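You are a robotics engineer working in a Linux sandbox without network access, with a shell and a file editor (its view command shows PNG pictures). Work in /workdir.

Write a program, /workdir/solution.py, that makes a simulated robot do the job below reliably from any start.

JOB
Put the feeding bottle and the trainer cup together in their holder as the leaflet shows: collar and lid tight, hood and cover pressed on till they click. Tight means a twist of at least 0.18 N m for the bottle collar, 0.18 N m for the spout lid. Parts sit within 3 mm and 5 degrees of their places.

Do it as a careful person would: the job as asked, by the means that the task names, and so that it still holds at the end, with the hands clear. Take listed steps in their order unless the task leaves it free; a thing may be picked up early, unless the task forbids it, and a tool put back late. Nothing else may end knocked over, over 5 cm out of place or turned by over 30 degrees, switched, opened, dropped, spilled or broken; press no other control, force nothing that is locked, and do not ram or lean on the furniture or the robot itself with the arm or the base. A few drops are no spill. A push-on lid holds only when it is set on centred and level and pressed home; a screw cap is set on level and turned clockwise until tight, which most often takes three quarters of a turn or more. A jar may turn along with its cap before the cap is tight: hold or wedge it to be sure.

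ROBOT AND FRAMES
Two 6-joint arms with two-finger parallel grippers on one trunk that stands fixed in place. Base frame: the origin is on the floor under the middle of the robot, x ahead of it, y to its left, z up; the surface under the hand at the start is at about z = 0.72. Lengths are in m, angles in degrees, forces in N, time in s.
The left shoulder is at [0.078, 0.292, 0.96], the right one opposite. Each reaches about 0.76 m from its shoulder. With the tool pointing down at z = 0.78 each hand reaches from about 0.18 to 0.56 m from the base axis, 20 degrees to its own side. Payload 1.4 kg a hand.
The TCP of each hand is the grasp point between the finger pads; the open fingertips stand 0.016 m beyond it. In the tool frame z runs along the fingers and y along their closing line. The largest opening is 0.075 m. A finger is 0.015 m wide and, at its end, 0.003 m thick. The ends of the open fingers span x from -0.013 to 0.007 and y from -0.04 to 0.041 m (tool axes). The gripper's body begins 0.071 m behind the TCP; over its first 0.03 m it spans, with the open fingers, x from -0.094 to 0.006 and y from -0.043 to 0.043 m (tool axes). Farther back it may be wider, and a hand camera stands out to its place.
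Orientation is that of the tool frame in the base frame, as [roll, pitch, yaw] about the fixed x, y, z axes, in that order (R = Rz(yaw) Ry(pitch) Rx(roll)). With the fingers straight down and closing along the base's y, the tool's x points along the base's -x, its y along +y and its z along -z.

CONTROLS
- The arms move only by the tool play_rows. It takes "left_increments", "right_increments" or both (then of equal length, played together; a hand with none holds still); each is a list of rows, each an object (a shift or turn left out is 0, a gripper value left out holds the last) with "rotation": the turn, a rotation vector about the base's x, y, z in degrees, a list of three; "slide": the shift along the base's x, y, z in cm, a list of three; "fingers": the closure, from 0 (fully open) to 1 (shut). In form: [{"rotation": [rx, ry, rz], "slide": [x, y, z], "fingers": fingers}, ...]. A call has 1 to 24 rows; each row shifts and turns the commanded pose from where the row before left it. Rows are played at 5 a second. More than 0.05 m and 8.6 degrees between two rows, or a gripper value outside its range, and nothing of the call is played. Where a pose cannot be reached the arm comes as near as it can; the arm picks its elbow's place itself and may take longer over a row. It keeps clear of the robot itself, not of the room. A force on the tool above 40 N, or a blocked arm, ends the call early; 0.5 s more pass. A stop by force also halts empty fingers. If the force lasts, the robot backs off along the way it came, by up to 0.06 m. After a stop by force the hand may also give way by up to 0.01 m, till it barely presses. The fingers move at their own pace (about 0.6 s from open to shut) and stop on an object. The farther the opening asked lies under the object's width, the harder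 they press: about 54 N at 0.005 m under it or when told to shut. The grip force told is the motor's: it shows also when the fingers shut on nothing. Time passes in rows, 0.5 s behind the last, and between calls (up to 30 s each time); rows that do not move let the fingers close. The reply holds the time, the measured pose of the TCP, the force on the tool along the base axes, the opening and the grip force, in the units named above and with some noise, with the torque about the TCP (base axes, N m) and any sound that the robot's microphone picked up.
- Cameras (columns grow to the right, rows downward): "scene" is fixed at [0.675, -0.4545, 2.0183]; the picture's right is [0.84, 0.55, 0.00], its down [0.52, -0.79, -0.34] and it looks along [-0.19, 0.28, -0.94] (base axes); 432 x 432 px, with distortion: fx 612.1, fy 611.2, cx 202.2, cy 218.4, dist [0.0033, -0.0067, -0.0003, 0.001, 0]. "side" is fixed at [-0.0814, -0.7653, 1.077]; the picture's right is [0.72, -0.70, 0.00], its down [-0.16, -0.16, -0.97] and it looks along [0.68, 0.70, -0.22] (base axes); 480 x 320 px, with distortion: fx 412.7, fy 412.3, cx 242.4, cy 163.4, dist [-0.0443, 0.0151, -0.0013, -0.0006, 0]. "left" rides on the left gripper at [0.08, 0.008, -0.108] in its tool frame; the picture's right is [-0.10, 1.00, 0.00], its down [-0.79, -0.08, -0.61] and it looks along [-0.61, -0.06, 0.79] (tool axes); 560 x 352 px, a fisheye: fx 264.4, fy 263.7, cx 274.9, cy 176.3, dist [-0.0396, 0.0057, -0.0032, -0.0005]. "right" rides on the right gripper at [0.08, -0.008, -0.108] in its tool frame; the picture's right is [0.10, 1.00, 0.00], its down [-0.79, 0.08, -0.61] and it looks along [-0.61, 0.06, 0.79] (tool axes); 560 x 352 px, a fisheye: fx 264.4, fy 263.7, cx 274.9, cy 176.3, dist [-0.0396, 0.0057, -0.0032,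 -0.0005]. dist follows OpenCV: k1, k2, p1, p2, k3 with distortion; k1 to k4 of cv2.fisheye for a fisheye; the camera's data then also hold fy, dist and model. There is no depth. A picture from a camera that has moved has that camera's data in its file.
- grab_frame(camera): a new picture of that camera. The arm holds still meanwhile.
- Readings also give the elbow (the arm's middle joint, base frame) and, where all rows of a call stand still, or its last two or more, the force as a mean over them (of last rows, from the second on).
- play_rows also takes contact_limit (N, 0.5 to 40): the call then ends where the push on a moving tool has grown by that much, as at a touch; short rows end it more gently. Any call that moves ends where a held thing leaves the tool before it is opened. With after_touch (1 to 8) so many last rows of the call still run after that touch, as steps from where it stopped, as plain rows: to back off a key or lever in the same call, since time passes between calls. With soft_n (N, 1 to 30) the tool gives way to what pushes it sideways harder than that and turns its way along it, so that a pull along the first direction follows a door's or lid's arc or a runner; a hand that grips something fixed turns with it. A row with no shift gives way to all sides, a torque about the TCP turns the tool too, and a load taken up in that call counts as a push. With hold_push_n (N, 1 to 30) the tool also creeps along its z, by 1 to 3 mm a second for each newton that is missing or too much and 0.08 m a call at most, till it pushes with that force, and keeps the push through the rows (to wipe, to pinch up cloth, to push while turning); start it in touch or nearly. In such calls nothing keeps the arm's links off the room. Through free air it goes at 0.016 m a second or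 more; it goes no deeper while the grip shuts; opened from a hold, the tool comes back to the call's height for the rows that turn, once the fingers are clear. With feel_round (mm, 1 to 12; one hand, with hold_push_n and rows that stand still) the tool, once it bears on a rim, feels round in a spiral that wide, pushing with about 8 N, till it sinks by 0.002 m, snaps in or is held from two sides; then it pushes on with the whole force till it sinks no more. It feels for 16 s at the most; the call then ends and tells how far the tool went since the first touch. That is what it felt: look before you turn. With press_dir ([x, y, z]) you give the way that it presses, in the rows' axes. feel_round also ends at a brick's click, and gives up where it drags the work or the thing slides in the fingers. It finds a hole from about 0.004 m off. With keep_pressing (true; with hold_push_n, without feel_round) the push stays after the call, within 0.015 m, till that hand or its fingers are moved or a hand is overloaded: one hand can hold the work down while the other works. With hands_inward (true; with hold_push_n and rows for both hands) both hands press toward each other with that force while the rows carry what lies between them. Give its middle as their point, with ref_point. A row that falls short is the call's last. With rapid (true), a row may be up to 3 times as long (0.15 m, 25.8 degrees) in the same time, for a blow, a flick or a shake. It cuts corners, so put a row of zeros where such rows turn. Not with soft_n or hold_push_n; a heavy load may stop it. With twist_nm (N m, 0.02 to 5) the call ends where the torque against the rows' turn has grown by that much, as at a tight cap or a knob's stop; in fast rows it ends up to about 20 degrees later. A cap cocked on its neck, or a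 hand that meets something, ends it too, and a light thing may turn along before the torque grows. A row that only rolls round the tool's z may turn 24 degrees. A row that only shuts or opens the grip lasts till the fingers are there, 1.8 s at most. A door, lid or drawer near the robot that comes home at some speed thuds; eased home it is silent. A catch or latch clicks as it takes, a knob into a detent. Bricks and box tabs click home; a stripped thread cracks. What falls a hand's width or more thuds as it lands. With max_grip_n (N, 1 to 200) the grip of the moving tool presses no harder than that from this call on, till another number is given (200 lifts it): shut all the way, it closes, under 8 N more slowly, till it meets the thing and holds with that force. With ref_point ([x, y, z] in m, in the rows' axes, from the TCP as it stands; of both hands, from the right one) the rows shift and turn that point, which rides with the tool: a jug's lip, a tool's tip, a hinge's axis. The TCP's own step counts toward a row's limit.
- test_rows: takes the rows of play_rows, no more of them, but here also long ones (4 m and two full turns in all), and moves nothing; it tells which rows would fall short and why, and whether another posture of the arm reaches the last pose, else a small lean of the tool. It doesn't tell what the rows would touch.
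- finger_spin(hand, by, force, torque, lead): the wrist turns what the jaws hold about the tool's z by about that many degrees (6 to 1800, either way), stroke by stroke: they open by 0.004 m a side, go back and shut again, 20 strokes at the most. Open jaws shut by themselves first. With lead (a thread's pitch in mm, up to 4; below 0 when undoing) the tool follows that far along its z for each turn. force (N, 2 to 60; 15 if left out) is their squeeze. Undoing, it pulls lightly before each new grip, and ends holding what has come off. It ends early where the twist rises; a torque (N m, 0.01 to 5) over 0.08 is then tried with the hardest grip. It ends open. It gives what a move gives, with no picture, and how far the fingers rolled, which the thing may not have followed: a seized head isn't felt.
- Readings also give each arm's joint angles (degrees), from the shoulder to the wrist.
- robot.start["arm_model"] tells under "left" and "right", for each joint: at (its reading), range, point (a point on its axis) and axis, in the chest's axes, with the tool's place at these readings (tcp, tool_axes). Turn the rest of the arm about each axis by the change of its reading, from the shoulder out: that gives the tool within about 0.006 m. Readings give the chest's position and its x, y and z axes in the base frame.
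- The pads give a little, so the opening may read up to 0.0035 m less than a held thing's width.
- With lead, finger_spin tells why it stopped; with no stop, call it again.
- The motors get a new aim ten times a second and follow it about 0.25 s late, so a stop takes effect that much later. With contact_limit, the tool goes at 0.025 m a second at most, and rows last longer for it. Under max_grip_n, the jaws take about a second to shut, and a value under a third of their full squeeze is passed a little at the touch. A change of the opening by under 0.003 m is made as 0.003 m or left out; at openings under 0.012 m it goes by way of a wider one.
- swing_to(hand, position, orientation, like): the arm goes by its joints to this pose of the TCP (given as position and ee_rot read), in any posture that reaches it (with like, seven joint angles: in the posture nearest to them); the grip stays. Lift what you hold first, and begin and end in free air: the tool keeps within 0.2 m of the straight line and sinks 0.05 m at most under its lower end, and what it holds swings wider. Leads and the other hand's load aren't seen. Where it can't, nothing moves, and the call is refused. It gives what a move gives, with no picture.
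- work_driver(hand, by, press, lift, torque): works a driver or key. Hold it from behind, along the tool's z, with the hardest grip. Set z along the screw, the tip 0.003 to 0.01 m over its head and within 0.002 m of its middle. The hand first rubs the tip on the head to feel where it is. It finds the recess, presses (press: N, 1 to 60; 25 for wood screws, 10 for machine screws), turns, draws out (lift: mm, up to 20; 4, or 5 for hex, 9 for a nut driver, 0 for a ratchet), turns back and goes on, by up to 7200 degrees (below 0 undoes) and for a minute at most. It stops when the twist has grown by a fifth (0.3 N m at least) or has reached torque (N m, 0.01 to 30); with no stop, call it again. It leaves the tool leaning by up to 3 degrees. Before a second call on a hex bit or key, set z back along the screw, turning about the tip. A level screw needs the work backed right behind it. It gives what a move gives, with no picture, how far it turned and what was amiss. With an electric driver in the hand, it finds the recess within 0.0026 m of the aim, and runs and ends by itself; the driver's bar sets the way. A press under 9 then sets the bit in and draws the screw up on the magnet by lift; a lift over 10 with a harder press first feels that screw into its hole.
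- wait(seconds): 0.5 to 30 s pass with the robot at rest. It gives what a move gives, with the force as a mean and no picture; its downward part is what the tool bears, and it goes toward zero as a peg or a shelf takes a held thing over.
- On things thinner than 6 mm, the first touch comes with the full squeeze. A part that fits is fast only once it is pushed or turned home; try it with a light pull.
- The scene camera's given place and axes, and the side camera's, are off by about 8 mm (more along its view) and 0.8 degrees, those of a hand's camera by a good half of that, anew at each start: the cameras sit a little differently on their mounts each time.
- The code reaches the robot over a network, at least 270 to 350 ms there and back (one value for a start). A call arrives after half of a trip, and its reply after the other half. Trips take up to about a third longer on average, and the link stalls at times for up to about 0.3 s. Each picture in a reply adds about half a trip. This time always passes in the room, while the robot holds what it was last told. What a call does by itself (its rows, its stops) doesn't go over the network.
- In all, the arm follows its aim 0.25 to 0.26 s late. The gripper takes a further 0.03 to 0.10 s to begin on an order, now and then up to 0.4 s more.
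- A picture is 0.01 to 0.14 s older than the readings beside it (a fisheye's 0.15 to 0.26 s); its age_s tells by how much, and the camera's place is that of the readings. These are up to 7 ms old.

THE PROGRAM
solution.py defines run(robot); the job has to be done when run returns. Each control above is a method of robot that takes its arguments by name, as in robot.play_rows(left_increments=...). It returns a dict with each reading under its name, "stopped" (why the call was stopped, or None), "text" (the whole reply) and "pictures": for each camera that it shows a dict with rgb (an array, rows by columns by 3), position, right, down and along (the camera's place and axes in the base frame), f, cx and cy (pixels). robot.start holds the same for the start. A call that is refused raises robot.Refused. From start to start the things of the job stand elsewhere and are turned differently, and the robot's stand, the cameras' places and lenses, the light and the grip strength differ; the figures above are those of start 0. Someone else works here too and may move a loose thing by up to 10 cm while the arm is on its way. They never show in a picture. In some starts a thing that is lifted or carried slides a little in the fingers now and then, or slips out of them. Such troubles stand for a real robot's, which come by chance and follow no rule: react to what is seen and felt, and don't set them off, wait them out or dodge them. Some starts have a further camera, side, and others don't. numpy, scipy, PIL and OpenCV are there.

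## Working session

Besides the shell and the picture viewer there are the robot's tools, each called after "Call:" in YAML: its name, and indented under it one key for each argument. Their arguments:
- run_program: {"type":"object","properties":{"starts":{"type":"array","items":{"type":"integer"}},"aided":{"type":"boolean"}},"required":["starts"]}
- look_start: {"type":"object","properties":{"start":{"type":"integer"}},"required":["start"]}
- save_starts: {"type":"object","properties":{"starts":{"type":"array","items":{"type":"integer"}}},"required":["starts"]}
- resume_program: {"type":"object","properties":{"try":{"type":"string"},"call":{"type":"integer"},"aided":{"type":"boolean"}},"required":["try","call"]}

Start 0 reads:
time_s: 0.0
left_position: [0.3634, 0.1516, 0.9408]
left_ee_rot: [-179.6, -0.3, 179.9]
left_wrist_force: [0.2, -0.6, -0.5]
left_torque: [-0.02, 0.02, 0.03]
left_opening: 0.075
left_grasp_force: 0.1
left_joint angles: [22.9, 23.8, 0.0, 84.6, 71.7, 89.5, 22.8]
left_elbow: [0.177, 0.251, 1.2011]
right_position: [0.3126, -0.1124, 0.941]
right_ee_rot: [179.5, -0.1, -179.6]
right_wrist_force: [-0.2, -0.9, -0.1]
right_torque: [0.02, -0.02, 0.03]
right_opening: 0.075
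right_grasp_force: 0.1
right_joint angles: [32.1, 17.7, 0.0, 93.0, 69.2, 89.5, 31.7]
right_elbow: [0.1452, -0.2469, 1.2109]
chest position: [-0.0, 0.0001, 0.96]
chest axes: [[1.0, -0.0002, 0.0], [0.0002, 1.0, 0.0], [0.0, 0.0, 1.0]]
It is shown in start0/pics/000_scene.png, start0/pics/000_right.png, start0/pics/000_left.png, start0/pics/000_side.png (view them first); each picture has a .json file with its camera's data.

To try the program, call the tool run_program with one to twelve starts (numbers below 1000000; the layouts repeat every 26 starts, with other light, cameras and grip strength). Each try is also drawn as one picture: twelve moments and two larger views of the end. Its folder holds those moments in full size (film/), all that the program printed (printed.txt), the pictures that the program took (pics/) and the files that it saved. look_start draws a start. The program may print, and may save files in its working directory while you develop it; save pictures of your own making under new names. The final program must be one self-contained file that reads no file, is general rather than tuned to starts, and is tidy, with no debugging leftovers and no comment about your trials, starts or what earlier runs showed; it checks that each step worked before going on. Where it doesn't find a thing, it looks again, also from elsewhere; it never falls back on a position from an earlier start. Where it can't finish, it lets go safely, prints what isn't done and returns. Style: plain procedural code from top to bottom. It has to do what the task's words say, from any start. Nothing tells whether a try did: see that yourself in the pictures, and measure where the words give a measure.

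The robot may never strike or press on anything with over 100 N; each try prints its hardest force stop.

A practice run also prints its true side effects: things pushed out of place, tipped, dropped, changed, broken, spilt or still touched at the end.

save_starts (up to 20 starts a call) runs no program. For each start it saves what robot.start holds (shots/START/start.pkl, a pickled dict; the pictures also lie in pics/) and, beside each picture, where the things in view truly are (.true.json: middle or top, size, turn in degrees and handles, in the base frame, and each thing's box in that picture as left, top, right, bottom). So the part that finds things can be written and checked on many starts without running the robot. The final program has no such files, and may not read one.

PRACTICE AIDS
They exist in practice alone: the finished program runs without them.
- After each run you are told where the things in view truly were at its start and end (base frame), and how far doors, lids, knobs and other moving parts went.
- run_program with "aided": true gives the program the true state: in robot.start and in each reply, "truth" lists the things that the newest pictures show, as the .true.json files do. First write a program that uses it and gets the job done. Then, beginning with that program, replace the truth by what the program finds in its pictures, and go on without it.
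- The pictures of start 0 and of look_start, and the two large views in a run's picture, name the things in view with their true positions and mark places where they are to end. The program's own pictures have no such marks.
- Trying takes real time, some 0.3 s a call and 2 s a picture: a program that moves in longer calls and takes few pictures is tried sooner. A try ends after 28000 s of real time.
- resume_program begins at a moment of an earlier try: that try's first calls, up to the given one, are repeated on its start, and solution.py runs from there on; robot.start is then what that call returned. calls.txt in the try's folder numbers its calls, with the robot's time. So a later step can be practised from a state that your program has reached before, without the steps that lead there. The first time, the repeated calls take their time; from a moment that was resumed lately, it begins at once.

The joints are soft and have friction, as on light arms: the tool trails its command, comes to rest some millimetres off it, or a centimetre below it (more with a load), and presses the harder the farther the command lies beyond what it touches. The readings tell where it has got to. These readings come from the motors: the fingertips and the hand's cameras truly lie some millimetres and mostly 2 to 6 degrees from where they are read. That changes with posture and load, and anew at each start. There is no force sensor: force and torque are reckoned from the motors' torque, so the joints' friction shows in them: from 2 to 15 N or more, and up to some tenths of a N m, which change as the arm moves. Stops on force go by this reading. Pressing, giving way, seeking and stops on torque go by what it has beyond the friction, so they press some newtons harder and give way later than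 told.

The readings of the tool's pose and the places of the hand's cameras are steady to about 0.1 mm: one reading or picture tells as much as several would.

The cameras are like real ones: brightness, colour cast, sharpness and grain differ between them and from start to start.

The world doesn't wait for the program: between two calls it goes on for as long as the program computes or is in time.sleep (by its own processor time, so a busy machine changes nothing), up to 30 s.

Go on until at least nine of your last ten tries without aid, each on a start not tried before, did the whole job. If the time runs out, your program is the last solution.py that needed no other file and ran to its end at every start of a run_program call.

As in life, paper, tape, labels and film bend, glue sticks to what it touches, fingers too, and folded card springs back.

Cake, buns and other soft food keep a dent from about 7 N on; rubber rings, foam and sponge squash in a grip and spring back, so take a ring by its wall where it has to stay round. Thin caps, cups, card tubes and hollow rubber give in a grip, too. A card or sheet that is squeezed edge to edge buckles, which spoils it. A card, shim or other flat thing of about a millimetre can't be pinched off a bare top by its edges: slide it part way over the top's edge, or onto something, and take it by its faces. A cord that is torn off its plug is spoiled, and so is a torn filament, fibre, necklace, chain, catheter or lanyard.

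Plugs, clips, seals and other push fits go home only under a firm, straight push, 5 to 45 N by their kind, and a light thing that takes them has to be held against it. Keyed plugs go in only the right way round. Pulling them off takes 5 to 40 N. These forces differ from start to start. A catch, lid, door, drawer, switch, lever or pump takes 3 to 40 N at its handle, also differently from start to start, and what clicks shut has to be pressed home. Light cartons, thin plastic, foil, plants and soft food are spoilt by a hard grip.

```bash
cd /workdir; ls -laR . | head -50; for f in start0/pics/*.json; do echo $f; cat $f; echo; done; nproc; free -g; python3 -V; pip list 2>/dev/null
```

```text
.:
total 16
drwxr-xr-x  4 agent agent 4096 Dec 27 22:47 .
drwxr-xr-x 22 root  root  4096 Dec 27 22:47 ..
drwxr-xr-x  2 agent agent 4096 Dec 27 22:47 pics
drwxr-xr-x  3 agent agent 4096 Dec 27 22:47 start0

./pics:
total 8
drwxr-xr-x 2 agent agent 4096 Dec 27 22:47 .
drwxr-xr-x 4 agent agent 4096 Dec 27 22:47 ..

./start0:
total 12
drwxr-xr-x 3 agent agent 4096 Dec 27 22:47 .
drwxr-xr-x 4 agent agent 4096 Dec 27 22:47 ..
drwxr-xr-x 2 agent agent 4096 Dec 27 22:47 pics

./start0/pics:
total 1120
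drwxr-xr-x 2 agent agent   4096 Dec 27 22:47 .
drwxr-xr-x 3 agent agent   4096 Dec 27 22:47 ..
-rw-r--r-- 1 agent agent    275 Jan  1  1970 000_left.json
-rw-r--r-- 1 agent agent 316374 Jan  1  1970 000_left.png
-rw-r--r-- 1 agent agent    277 Jan  1  1970 000_right.json
-rw-r--r-- 1 agent agent 287301 Jan  1  1970 000_right.png
-rw-r--r-- 1 agent agent    274 Jan  1  1970 000_scene.json
-rw-r--r-- 1 agent agent 285301 Jan  1  1970 000_scene.png
-rw-r--r-- 1 agent agent    278 Jan  1  1970 000_side.json
-rw-r--r-- 1 agent agent 223813 Jan  1  1970 000_side.png
start0/pics/000_left.json
{"position": [0.283, 0.1611, 1.0503], "right": [0.0991, 0.995, -0.0069], "down": [0.7905, -0.0745, 0.6079], "along": [0.6044, -0.0657, -0.794], "f": 264.4, "cx": 274.9, "cy": 176.3, "fy": 263.7, "dist": [-0.0396, 0.0057, -0.0032, -0.0005], "model": "fisheye", "age_s": 0.193}
start0/pics/000_right.json
{"position": [0.2339, -0.1216, 1.0508], "right": [-0.1045, 0.9945, 0.0099], "down": [0.7888, 0.0768, 0.6098], "along": [0.6057, 0.0715, -0.7925], "f": 264.4, "cx": 274.9, "cy": 176.3, "fy": 263.7, "dist": [-0.0396, 0.0057, -0.0032, -0.0005], "model": "fisheye", "age_s": 0.151}
start0/pics/000_scene.json
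{"position": [0.675, -0.4545, 2.0183], "right": [0.8368, 0.5475, 0.0], "down": [0.5152, -0.7874, -0.3384], "along": [-0.1853, 0.2832, -0.941], "f": 612.1, "cx": 202.2, "cy": 218.4, "fy": 611.2, "dist": [0.0033, -0.0067, -0.0003, 0.001, 0], "model": "radial", "age_s": 0.028}
start0/pics/000_side.json
{"position": [-0.0814, -0.7653, 1.077], "right": [0.7177, -0.6964, 0.0], "down": [-0.1562, -0.161, -0.9745], "along": [0.6786, 0.6994, -0.2243], "f": 412.7, "cx": 242.4, "cy": 163.4, "fy": 412.3, "dist": [-0.0443, 0.0151, -0.0013, -0.0006, 0], "model": "radial", "age_s": 0.021}
2
               total        used        free      shared  buff/cache   available
Mem:               3           0           3           0           0           3
Swap:              0           0           0
Python 3.13.15
```

View /workdir/start0/pics/000_scene.png

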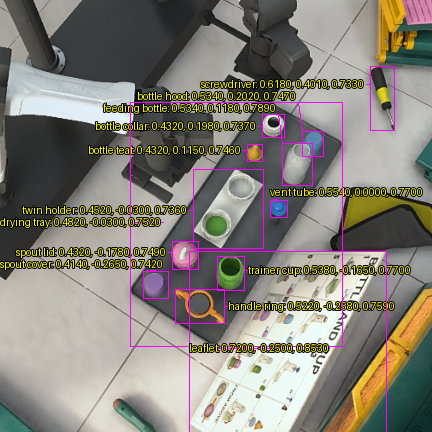

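View /workdir/start0/pics/000_right.png

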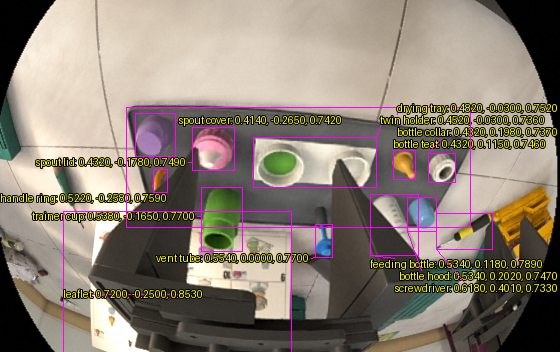

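View /workdir/start0/pics/000_left.png

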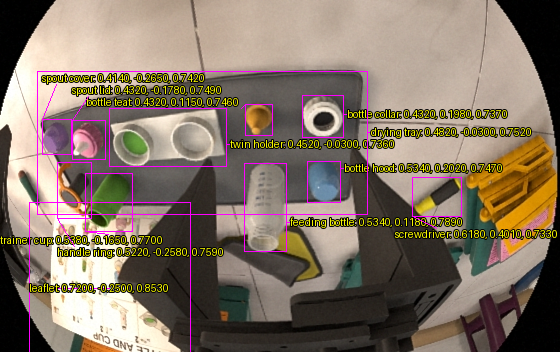

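View /workdir/start0/pics/000_side.png

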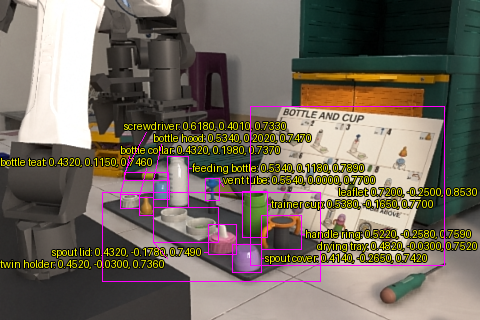

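Call:
save_starts:
  starts: [0,1,2,3,4,5,6,7,8,9,10,11,12,13,14,15,16,17,18,19]

```text
shots/0: start.pkl, pics/000_scene.true.json, pics/000_right.true.json, pics/000_left.true.json, pics/000_side.true.json
shots/1: start.pkl, pics/000_scene.true.json, pics/000_right.true.json, pics/000_left.true.json, pics/000_side.true.json
shots/2: start.pkl, pics/000_scene.true.json, pics/000_right.true.json, pics/000_left.true.json, pics/000_side.true.json
shots/3: start.pkl, pics/000_scene.true.json, pics/000_right.true.json, pics/000_left.true.json, pics/000_side.true.json
shots/4: start.pkl, pics/000_scene.true.json, pics/000_right.true.json, pics/000_left.true.json, pics/000_side.true.json
shots/5: start.pkl, pics/000_scene.true.json, pics/000_right.true.json, pics/000_left.true.json, pics/000_side.true.json
shots/6: start.pkl, pics/000_scene.true.json, pics/000_right.true.json, pics/000_left.true.json, pics/000_side.true.json
shots/7: start.pkl, pics/000_scene.true.json, pics/000_right.true.json, pics/000_left.true.json, pics/000_side.true.json
shots/8: start.pkl, pics/000_scene.true.json, pics/000_right.true.json, pics/000_left.true.json, pics/000_side.true.json
shots/9: start.pkl, pics/000_scene.true.json, pics/000_right.true.json, pics/000_left.true.json, pics/000_side.true.json
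shots/10: start.pkl, pics/000_scene.true.json, pics/000_right.true.json, pics/000_left.true.json, pics/000_side.true.json
shots/11: start.pkl, pics/000_scene.true.json, pics/000_right.true.json, pics/000_left.true.json, pics/000_side.true.json
shots/12: start.pkl, pics/000_scene.true.json, pics/000_right.true.json, pics/000_left.true.json, pics/000_side.true.json
shots/13: start.pkl, pics/000_scene.true.json, pics/000_right.true.json, pics/000_left.true.json, pics/000_side.true.json
shots/14: start.pkl, pics/000_scene.true.json, pics/000_right.true.json, pics/000_left.true.json, pics/000_side.true.json
shots/15: start.pkl, pics/000_scene.true.json, pics/000_right.true.json, pics/000_left.true.json, pics/000_side.true.json
shots/16: start.pkl, pics/000_scene.true.json, pics/000_right.true.json, pics/000_left.true.json, pics/000_side.true.json
shots/17: start.pkl, pics/000_scene.true.json, pics/000_right.true.json, pics/000_left.true.json, pics/000_side.true.json
shots/18: start.pkl, pics/000_scene.true.json, pics/000_right.true.json, pics/000_left.true.json, pics/000_side.true.json
shots/19: start.pkl, pics/000_scene.true.json, pics/000_right.true.json, pics/000_left.true.json, pics/000_side.true.json
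```

Call:
save_starts:
  starts: [20,21,22,23,24,25,26,27,28,29,30,31,32,33,34,35,36,37,38,39]

```text
shots/20: start.pkl, pics/000_scene.true.json, pics/000_right.true.json, pics/000_left.true.json, pics/000_side.true.json
shots/21: start.pkl, pics/000_scene.true.json, pics/000_right.true.json, pics/000_left.true.json, pics/000_side.true.json
shots/22: start.pkl, pics/000_scene.true.json, pics/000_right.true.json, pics/000_left.true.json, pics/000_side.true.json
shots/23: start.pkl, pics/000_scene.true.json, pics/000_right.true.json, pics/000_left.true.json, pics/000_side.true.json
shots/24: start.pkl, pics/000_scene.true.json, pics/000_right.true.json, pics/000_left.true.json, pics/000_side.true.json
shots/25: start.pkl, pics/000_scene.true.json, pics/000_right.true.json, pics/000_left.true.json, pics/000_side.true.json
shots/26: start.pkl, pics/000_scene.true.json, pics/000_right.true.json, pics/000_left.true.json, pics/000_side.true.json
shots/27: start.pkl, pics/000_scene.true.json, pics/000_right.true.json, pics/000_left.true.json, pics/000_side.true.json
shots/28: start.pkl, pics/000_scene.true.json, pics/000_right.true.json, pics/000_left.true.json, pics/000_side.true.json
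shots/29: start.pkl, pics/000_scene.true.json, pics/000_right.true.json, pics/000_left.true.json, pics/000_side.true.json
shots/30: start.pkl, pics/000_scene.true.json, pics/000_right.true.json, pics/000_left.true.json, pics/000_side.true.json
shots/31: start.pkl, pics/000_scene.true.json, pics/000_right.true.json, pics/000_left.true.json, pics/000_side.true.json
shots/32: start.pkl, pics/000_scene.true.json, pics/000_right.true.json, pics/000_left.true.json, pics/000_side.true.json
shots/33: start.pkl, pics/000_scene.true.json, pics/000_right.true.json, pics/000_left.true.json, pics/000_side.true.json
shots/34: start.pkl, pics/000_scene.true.json, pics/000_right.true.json, pics/000_left.true.json, pics/000_side.true.json
shots/35: start.pkl, pics/000_scene.true.json, pics/000_right.true.json, pics/000_left.true.json, pics/000_side.true.json
shots/36: start.pkl, pics/000_scene.true.json, pics/000_right.true.json, pics/000_left.true.json, pics/000_side.true.json
shots/37: start.pkl, pics/000_scene.true.json, pics/000_right.true.json, pics/000_left.true.json, pics/000_side.true.json
shots/38: start.pkl, pics/000_scene.true.json, pics/000_right.true.json, pics/000_left.true.json, pics/000_side.true.json
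shots/39: start.pkl, pics/000_scene.true.json, pics/000_right.true.json, pics/000_left.true.json, pics/000_side.true.json
```

```bash
cd /workdir; ls shots/0 shots/0/pics; cat shots/0/pics/000_scene.true.json; echo; python3 -c "
import pickle
s=pickle.load(open('shots/0/start.pkl','rb'))
for k,v in s.items():
    if k=='pictures':
        for c,p in v.items(): print(c,{a:(b if a!='rgb' else b.shape) for a,b in p.items()})
    else: print(k,repr(v))
"; python3 -c "
import numpy, scipy, cv2, PIL
print(numpy.__version__, scipy.__version__, cv2.__version__, PIL.__version__)"; python3 -c "import torch"; python3 -c "import sklearn"; python3 -c "import matplotlib"; which gcc cc g++
```

```text
shots/0:
pics
start.pkl

shots/0/pics:
000_left.json
000_left.png
000_left.true.json
000_right.json
000_right.png
000_right.true.json
000_scene.json
000_scene.png
000_scene.true.json
000_side.json
000_side.png
000_side.true.json
{"time_s": 0.0, "things": [{"name": "feeding bottle", "centre": [0.534, 0.118, 0.789], "size": [0.052, 0.052, 0.128], "yaw": -90.0, "tilt": 0, "foot_top_z": [0.725, 0.853], "box": [282, 143, 312, 185]}, {"name": "vent tube", "centre": [0.554, 0.0, 0.77], "size": [0.036, 0.036, 0.091], "yaw": -90.0, "tilt": 0, "foot_top_z": [0.725, 0.816], "box": [270, 200, 287, 217]}, {"name": "bottle teat", "centre": [0.432, 0.115, 0.746], "size": [0.036, 0.036, 0.042], "yaw": -90.0, "tilt": 0, "foot_top_z": [0.725, 0.767], "box": [247, 144, 262, 161]}, {"name": "trainer cup", "centre": [0.538, -0.165, 0.77], "size": [0.056, 0.056, 0.09], "yaw": -90.0, "tilt": 0, "foot_top_z": [0.725, 0.815], "box": [217, 256, 244, 290]}, {"name": "handle ring", "centre": [0.522, -0.258, 0.759], "size": [0.124, 0.057, 0.052], "yaw": 0.0, "tilt": 0, "foot_top_z": [0.733, 0.785], "box": [175, 289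, 224, 323]}, {"name": "bottle collar", "centre": [0.432, 0.198, 0.737], "size": [0.049, 0.049, 0.024], "yaw": -90.0, "tilt": 0, "foot_top_z": [0.725, 0.749], "box": [262, 114, 284, 137]}, {"name": "bottle hood", "centre": [0.534, 0.202, 0.747], "size": [0.048, 0.048, 0.045], "yaw": -90.0, "tilt": 0, "foot_top_z": [0.725, 0.77], "box": [302, 131, 323, 156]}, {"name": "spout lid", "centre": [0.432, -0.178, 0.749], "size": [0.056, 0.056, 0.049], "yaw": -90.0, "tilt": 0, "foot_top_z": [0.725, 0.774], "box": [172, 241, 198, 269]}, {"name": "spout cover", "centre": [0.414, -0.265, 0.742], "size": [0.055, 0.055, 0.034], "yaw": -90.0, "tilt": 0, "foot_top_z": [0.725, 0.759], "box": [143, 271, 168, 298]}, {"name": "twin holder", "centre": [0.452, -0.03, 0.736], "size": [0.18, 0.074, 0.022], "yaw": -90.0, "tilt": 0, "foot_top_z": [0.725, 0.747], "box": [193, 169, 263, 248]}, {"name": "drying tray", "centre": [0.482, -0.03, 0.752], "size": [0.56, 0.22, 0.065], "yaw": -90.0, "tilt": 0, "foot_top_z": [0.72, 0.785], "box": [130, 102, 342, 346]}, {"name": "screwdriver", "centre": [0.618, 0.401, 0.733], "size": [0.027, 0.027, 0.172], "yaw": 42.0, "tilt": 90, "foot_top_z": [0.72, 0.747], "box": [370, 66, 394, 130]}, {"name": "leaflet", "centre": [0.72, -0.25, 0.853], "size": [0.42, 0.193, 0.265], "yaw": -89.0, "tilt": 0, "foot_top_z": [0.72, 0.985], "box": [189, 251, 386, 450]}]}
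stopped None
text 'time_s: 0.0\nleft_position: [0.3634, 0.1516, 0.9408]\nleft_ee_rot: [-179.6, -0.3, 179.9]\nleft_wrist_force: [0.2, -0.6, -0.5]\nleft_torque: [-0.02, 0.02, 0.03]\nleft_opening: 0.075\nleft_grasp_force: 0.1\nleft_joint angles: [22.9, 23.8, 0.0, 84.6, 71.7, 89.5, 22.8]\nleft_elbow: [0.177, 0.251, 1.2011]\nright_position: [0.3126, -0.1124, 0.941]\nright_ee_rot: [179.5, -0.1, -179.6]\nright_wrist_force: [-0.2, -0.9, -0.1]\nright_torque: [0.02, -0.02, 0.03]\nright_opening: 0.075\nright_grasp_force: 0.1\nright_joint angles: [32.1, 17.7, 0.0, 93.0, 69.2, 89.5, 31.7]\nright_elbow: [0.1452, -0.2469, 1.2109]\nchest position: [-0.0, 0.0001, 0.96]\nchest axes: [[1.0, -0.0002, 0.0], [0.0002, 1.0, 0.0], [0.0, 0.0, 1.0]]'
time_s 0.0
left_position [0.3634, 0.1516, 0.9408]
left_ee_rot [-179.6, -0.3, 179.9]
left_wrist_force [0.2, -0.6, -0.5]
left_torque [-0.02, 0.02, 0.03]
left_opening 0.075
left_grasp_force 0.1
left_joint angles [22.9, 23.8, 0.0, 84.6, 71.7, 89.5, 22.8]
left_elbow [0.177, 0.251, 1.2011]
right_position [0.3126, -0.1124, 0.941]
right_ee_rot [179.5, -0.1, -179.6]
right_wrist_force [-0.2, -0.9, -0.1]
right_torque [0.02, -0.02, 0.03]
right_opening 0.075
right_grasp_force 0.1
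right_joint angles [32.1, 17.7, 0.0, 93.0, 69.2, 89.5, 31.7]
right_elbow [0.1452, -0.2469, 1.2109]
chest position [-0.0, 0.0001, 0.96]
chest axes [[1.0, -0.0002, 0.0], [0.0002, 1.0, 0.0], [0.0, 0.0, 1.0]]
scene {'position': array([ 0.675 , -0.4545,  2.0183]), 'right': array([0.8368, 0.5475, 0.    ]), 'down': array([ 0.5152, -0.7874, -0.3384]), 'along': array([-0.1853,  0.2832, -0.941 ]), 'f': 612.1, 'cx': 202.2, 'cy': 218.4, 'fy': 611.2, 'dist': array([ 0.0033, -0.0067, -0.0003,  0.001 ,  0.    ]), 'model': 'radial', 'age_s': 0.028, 'rgb': (432, 432, 3)}
right {'position': array([ 0.2339, -0.1216,  1.0508]), 'right': array([-0.1045,  0.9945,  0.0099]), 'down': array([0.7888, 0.0768, 0.6098]), 'along': array([ 0.6057,  0.0715, -0.7925]), 'f': 264.4, 'cx': 274.9, 'cy': 176.3, 'fy': 263.7, 'dist': array([-0.0396,  0.0057, -0.0032, -0.0005]), 'model': 'fisheye', 'age_s': 0.151, 'rgb': (352, 560, 3)}
left {'position': array([0.283 , 0.1611, 1.0503]), 'right': array([ 0.0991,  0.995 , -0.0069]), 'down': array([ 0.7905, -0.0745,  0.6079]), 'along': array([ 0.6044, -0.0657, -0.794 ]), 'f': 264.4, 'cx': 274.9, 'cy': 176.3, 'fy': 263.7, 'dist': array([-0.0396,  0.0057, -0.0032, -0.0005]), 'model': 'fisheye', 'age_s': 0.193, 'rgb': (352, 560, 3)}
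side {'position': array([-0.0814, -0.7653,  1.077 ]), 'right': array([ 0.7177, -0.6964,  0.    ]), 'down': array([-0.1562, -0.161 , -0.9745]), 'along': array([ 0.6786,  0.6994, -0.2243]), 'f': 412.7, 'cx': 242.4, 'cy': 163.4, 'fy': 412.3, 'dist': array([-0.0443,  0.0151, -0.0013, -0.0006,  0.    ]), 'model': 'radial', 'age_s': 0.021, 'rgb': (320, 480, 3)}
arm_model {'left': {'at': [22.91, 23.83, 0.0, 84.58, 71.7, 89.5, 22.82], 'range': [[-148.0, 173.0], [-88.0, 118.0], [0.0, 0.0], [2.0, 175.0], [-88.0, 88.0], [2.0, 178.0], [-118.0, 118.0]], 'point': [[0.06, 0.3, -0.0409], [0.0784, 0.2922, 0.0], [0.0784, 0.2922, 0.0], [0.1767, 0.2507, 0.2415], [0.4083, 0.1528, 0.2211], [0.4445, 0.1375, 0.147], [0.408, 0.1526, 0.1118]], 'axis': [[0.0, 0.0, -1.0], [0.3892, 0.9211, 0.0], [0.0, 0.0, 0.0], [0.3892, 0.9211, 0.0], [0.3892, 0.9211, 0.0], [0.9211, -0.3892, -0.0019], [0.0052, 0.0073, 1.0]], 'slides': [False, False, False, False, False, False, False], 'tcp': [0.3633, 0.1517, -0.019], 'tool_axes': [[-1.0, 0.0015, 0.0051], [0.0015, 1.0, -0.0073], [-0.0052, -0.0073, -1.0]]}, 'right': {'at': [32.13, 17.7, 0.0, 92.96, 69.21, 89.51, 31.73], 'range': [[-148.0, 173.0], [-88.0, 118.0], [0.0, 0.0], [2.0, 175.0], [-88.0, 88.0], [2.0, 178.0], [-118.0, 118.0]], 'point': [[0.06, -0.3, -0.0409], [0.0769, -0.2893, 0.0], [0.0769, -0.2893, 0.0], [0.1449, -0.2466, 0.2515], [0.357, -0.1135, 0.2212], [0.3906, -0.0924, 0.1473], [0.357, -0.1131, 0.1119]], 'axis': [[0.0, 0.0, 1.0], [-0.5318, 0.8469, 0.0], [0.0, 0.0, 0.0], [-0.5318, 0.8469, 0.0], [-0.5318, 0.8469, 0.0], [-0.8469, -0.5318, -0.0022], [-0.0026, 0.0083, -1.0]], 'slides': [False, False, False, False, False, False, False], 'tcp': [0.3127, -0.1123, -0.019], 'tool_axes': [[-1.0, -0.0069, 0.0026], [-0.0069, 0.9999, 0.0084], [-0.0026, 0.0083, -1.0]]}}
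2.3.5 1.16.1 4.12.0 12.3.0Traceback (most recent call last):
  File "<string>", line 1, in <module>
    import torch
ModuleNotFoundError: No module named 'torch'
Traceback (most recent call last):
  File "<string>", line 1, in <module>
    import sklearn
ModuleNotFoundError: No module named 'sklearn'
Traceback (most recent call last):
  File "<string>", line 1, in <module>
    import matplotlib
ModuleNotFoundError: No module named 'matplotlib'
which: no gcc in (/usr/local/sbin:/usr/local/bin:/usr/sbin:/usr/bin:/sbin:/bin)
which: no cc in (/usr/local/sbin:/usr/local/bin:/usr/sbin:/usr/bin:/sbin:/bin)
which: no g++ in (/usr/local/sbin:/usr/local/bin:/usr/sbin:/usr/bin:/sbin:/bin)
```

```bash
cd /workdir; mkdir -p tmp; python3 -c "
import json,glob
import numpy as np
names=['feeding bottle','vent tube','bottle teat','bottle collar','bottle hood','trainer cup','handle ring','spout lid','spout cover','twin holder','drying tray','leaflet']
for s in range(40):
    th={}
    for c in ['scene','left','right','side']:
        try:
            for t in json.load(open(f'shots/{s}/pics/000_{c}.true.json'))['things']: th[t['name']]=t
        except Exception as e: pass
    if s<27:
        print(s)
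        for n,t in th.items(): print('   ',n,t['centre'],t['size'],t['yaw'],t['tilt'],t['foot_top_z']) if s<6 else None
        if s>=6: print('   ',[(n[-6:],th[n]['centre'][:2]) for n in names if n in th], th['twin holder']['yaw'], th['handle ring']['yaw'], [n for n in th if n not in names])
"
python3 -c "
from PIL import Image
ims=[Image.open(f'/workdir/shots/{s}/pics/000_scene.png') for s in range(26)]
for k in range(0,26,9):
    W=Image.new('RGB',(432*3,432*3))
    for i,im in enumerate(ims[k:k+9]): W.paste(im,((i%3)*432,(i//3)*432))
    W.save(f'/workdir/tmp/scenes{k}.png')
print([i.size for i in ims])
"
```

```text
0
    feeding bottle [0.534, 0.118, 0.789] [0.052, 0.052, 0.128] -90.0 0 [0.725, 0.853]
    vent tube [0.554, 0.0, 0.77] [0.036, 0.036, 0.091] -90.0 0 [0.725, 0.816]
    bottle teat [0.432, 0.115, 0.746] [0.036, 0.036, 0.042] -90.0 0 [0.725, 0.767]
    trainer cup [0.538, -0.165, 0.77] [0.056, 0.056, 0.09] -90.0 0 [0.725, 0.815]
    handle ring [0.522, -0.258, 0.759] [0.124, 0.057, 0.052] 0.0 0 [0.733, 0.785]
    bottle collar [0.432, 0.198, 0.737] [0.049, 0.049, 0.024] -90.0 0 [0.725, 0.749]
    bottle hood [0.534, 0.202, 0.747] [0.048, 0.048, 0.045] -90.0 0 [0.725, 0.77]
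    spout lid [0.432, -0.178, 0.749] [0.056, 0.056, 0.049] -90.0 0 [0.725, 0.774]
    spout cover [0.414, -0.265, 0.742] [0.055, 0.055, 0.034] -90.0 0 [0.725, 0.759]
    twin holder [0.452, -0.03, 0.736] [0.18, 0.074, 0.022] -90.0 0 [0.725, 0.747]
    drying tray [0.482, -0.03, 0.752] [0.56, 0.22, 0.065] -90.0 0 [0.72, 0.785]
    screwdriver [0.618, 0.401, 0.733] [0.027, 0.027, 0.172] 42.0 90 [0.72, 0.747]
    leaflet [0.72, -0.25, 0.853] [0.42, 0.193, 0.265] -89.0 0 [0.72, 0.985]
1
    feeding bottle [0.534, 0.168, 0.789] [0.052, 0.052, 0.128] -90.0 0 [0.725, 0.853]
    vent tube [0.554, 0.05, 0.77] [0.036, 0.036, 0.091] -90.0 0 [0.725, 0.816]
    bottle teat [0.432, 0.165, 0.746] [0.036, 0.036, 0.042] -90.0 0 [0.725, 0.767]
    trainer cup [0.538, -0.115, 0.77] [0.056, 0.056, 0.09] -90.0 0 [0.725, 0.815]
    handle ring [0.532, -0.277, 0.744] [0.124, 0.057, 0.052] -9.0 0 [0.718, 0.77]
    bottle collar [0.432, 0.248, 0.737] [0.049, 0.049, 0.024] -90.0 0 [0.725, 0.749]
    bottle hood [0.534, 0.252, 0.747] [0.048, 0.048, 0.045] -90.0 0 [0.725, 0.77]
    spout lid [0.432, -0.128, 0.749] [0.056, 0.056, 0.049] -90.0 0 [0.725, 0.774]
    spout cover [0.414, -0.215, 0.742] [0.055, 0.055, 0.034] -90.0 0 [0.725, 0.759]
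    screwdriver [0.58, -0.468, 0.731] [0.026, 0.026, 0.198] 84.0 91 [0.717, 0.746]
    twin holder [0.452, 0.02, 0.736] [0.18, 0.074, 0.022] -90.0 0 [0.725, 0.747]
    drying tray [0.482, 0.02, 0.752] [0.56, 0.22, 0.065] -90.0 0 [0.72, 0.785]
    cabinet top panel [0.234, -0.815, 0.74] [0.475, 0.425, 0.04] -94.0 0 [0.72, 0.76]
2
    feeding bottle [0.534, 0.268, 0.789] [0.052, 0.052, 0.128] -90.0 0 [0.725, 0.853]
    vent tube [0.554, 0.15, 0.77] [0.036, 0.036, 0.091] -90.0 0 [0.725, 0.816]
    bottle teat [0.432, 0.265, 0.746] [0.036, 0.036, 0.042] -90.0 0 [0.725, 0.767]
    trainer cup [0.538, -0.015, 0.77] [0.056, 0.056, 0.09] -90.0 0 [0.725, 0.815]
    handle ring [0.522, -0.108, 0.759] [0.124, 0.057, 0.052] 0.0 0 [0.733, 0.785]
    bottle collar [0.432, 0.348, 0.737] [0.049, 0.049, 0.024] -90.0 0 [0.725, 0.749]
    bottle hood [0.534, 0.352, 0.747] [0.048, 0.048, 0.045] -90.0 0 [0.725, 0.77]
    spout lid [0.432, -0.028, 0.749] [0.056, 0.056, 0.049] -90.0 0 [0.725, 0.774]
    spout cover [0.414, -0.115, 0.742] [0.055, 0.055, 0.034] -90.0 0 [0.725, 0.759]
    screwdriver [0.58, -0.369, 0.731] [0.026, 0.026, 0.198] 84.0 91 [0.717, 0.746]
[(432, 432), (432, 432), (432, 432), (432, 432), (432, 432), (432, 432), (432, 432), (432, 432), (432, 432), (432, 432), (432, 432), (432, 432), (432, 432), (432, 432), (432, 432), (432, 432), (432, 432), (432, 432), (432, 432), (432, 432), (432, 432), (432, 432), (432, 432), (432, 432), (432, 432), (432, 432)]Traceback (most recent call last):
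  File "<string>", line 13, in <module>
    for n,t in th.items(): print('   ',n,t['centre'],t['size'],t['yaw'],t['tilt'],t['foot_top_z']) if s<6 else None
                                                     ~^^^^^^^^
KeyError: 'size'
```

```bash
cd /workdir; python3 -c "
import json,glob
import numpy as np
names=['feeding bottle','vent tube','bottle teat','bottle collar','bottle hood','trainer cup','handle ring','spout lid','spout cover','twin holder','drying tray','leaflet']
for s in range(40):
    th={}
    for c in ['scene','left','right','side']:
        try:
            for t in json.load(open(f'shots/{s}/pics/000_{c}.true.json'))['things']: th[t['name']]=t
        except Exception as e: pass
    h=np.array(th['twin holder']['centre'])
    print(s,h,th['twin holder']['yaw'],th['twin holder']['size'], th['drying tray']['size'],'ring',th['handle ring']['yaw'],th['handle ring']['foot_top_z'], [n for n in th if n not in names], th.get('leaflet',{}).get('centre'))
    print('   ',[(n.split()[-1],np.round((np.array(th[n]['centre'])-h)[:2]*1000).astype(int).tolist()) for n in names[:9] if n in th])
"

```

```text
0 [ 0.452 -0.03   0.736] -90.0 [0.18, 0.074, 0.022] [0.56, 0.22, 0.065] ring 0.0 [0.733, 0.785] ['screwdriver'] [0.72, -0.25, 0.853]
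    [('bottle', [82, 148]), ('tube', [102, 30]), ('teat', [-20, 145]), ('collar', [-20, 228]), ('hood', [82, 232]), ('cup', [86, -135]), ('ring', [70, -228]), ('lid', [-20, -148]), ('cover', [-38, -235])]
1 [0.452 0.02  0.736] -90.0 [0.18, 0.074, 0.022] [0.56, 0.22, 0.065] ring -9.0 [0.718, 0.77] ['screwdriver', 'cabinet top panel'] None
    [('bottle', [82, 148]), ('tube', [102, 30]), ('teat', [-20, 145]), ('collar', [-20, 228]), ('hood', [82, 232]), ('cup', [86, -135]), ('ring', [80, -297]), ('lid', [-20, -148]), ('cover', [-38, -235])]Traceback (most recent call last):
  File "<string>", line 11, in <module>
    h=np.array(th['twin holder']['centre'])
               ~~^^^^^^^^^^^^^^^
KeyError: 'twin holder'
```

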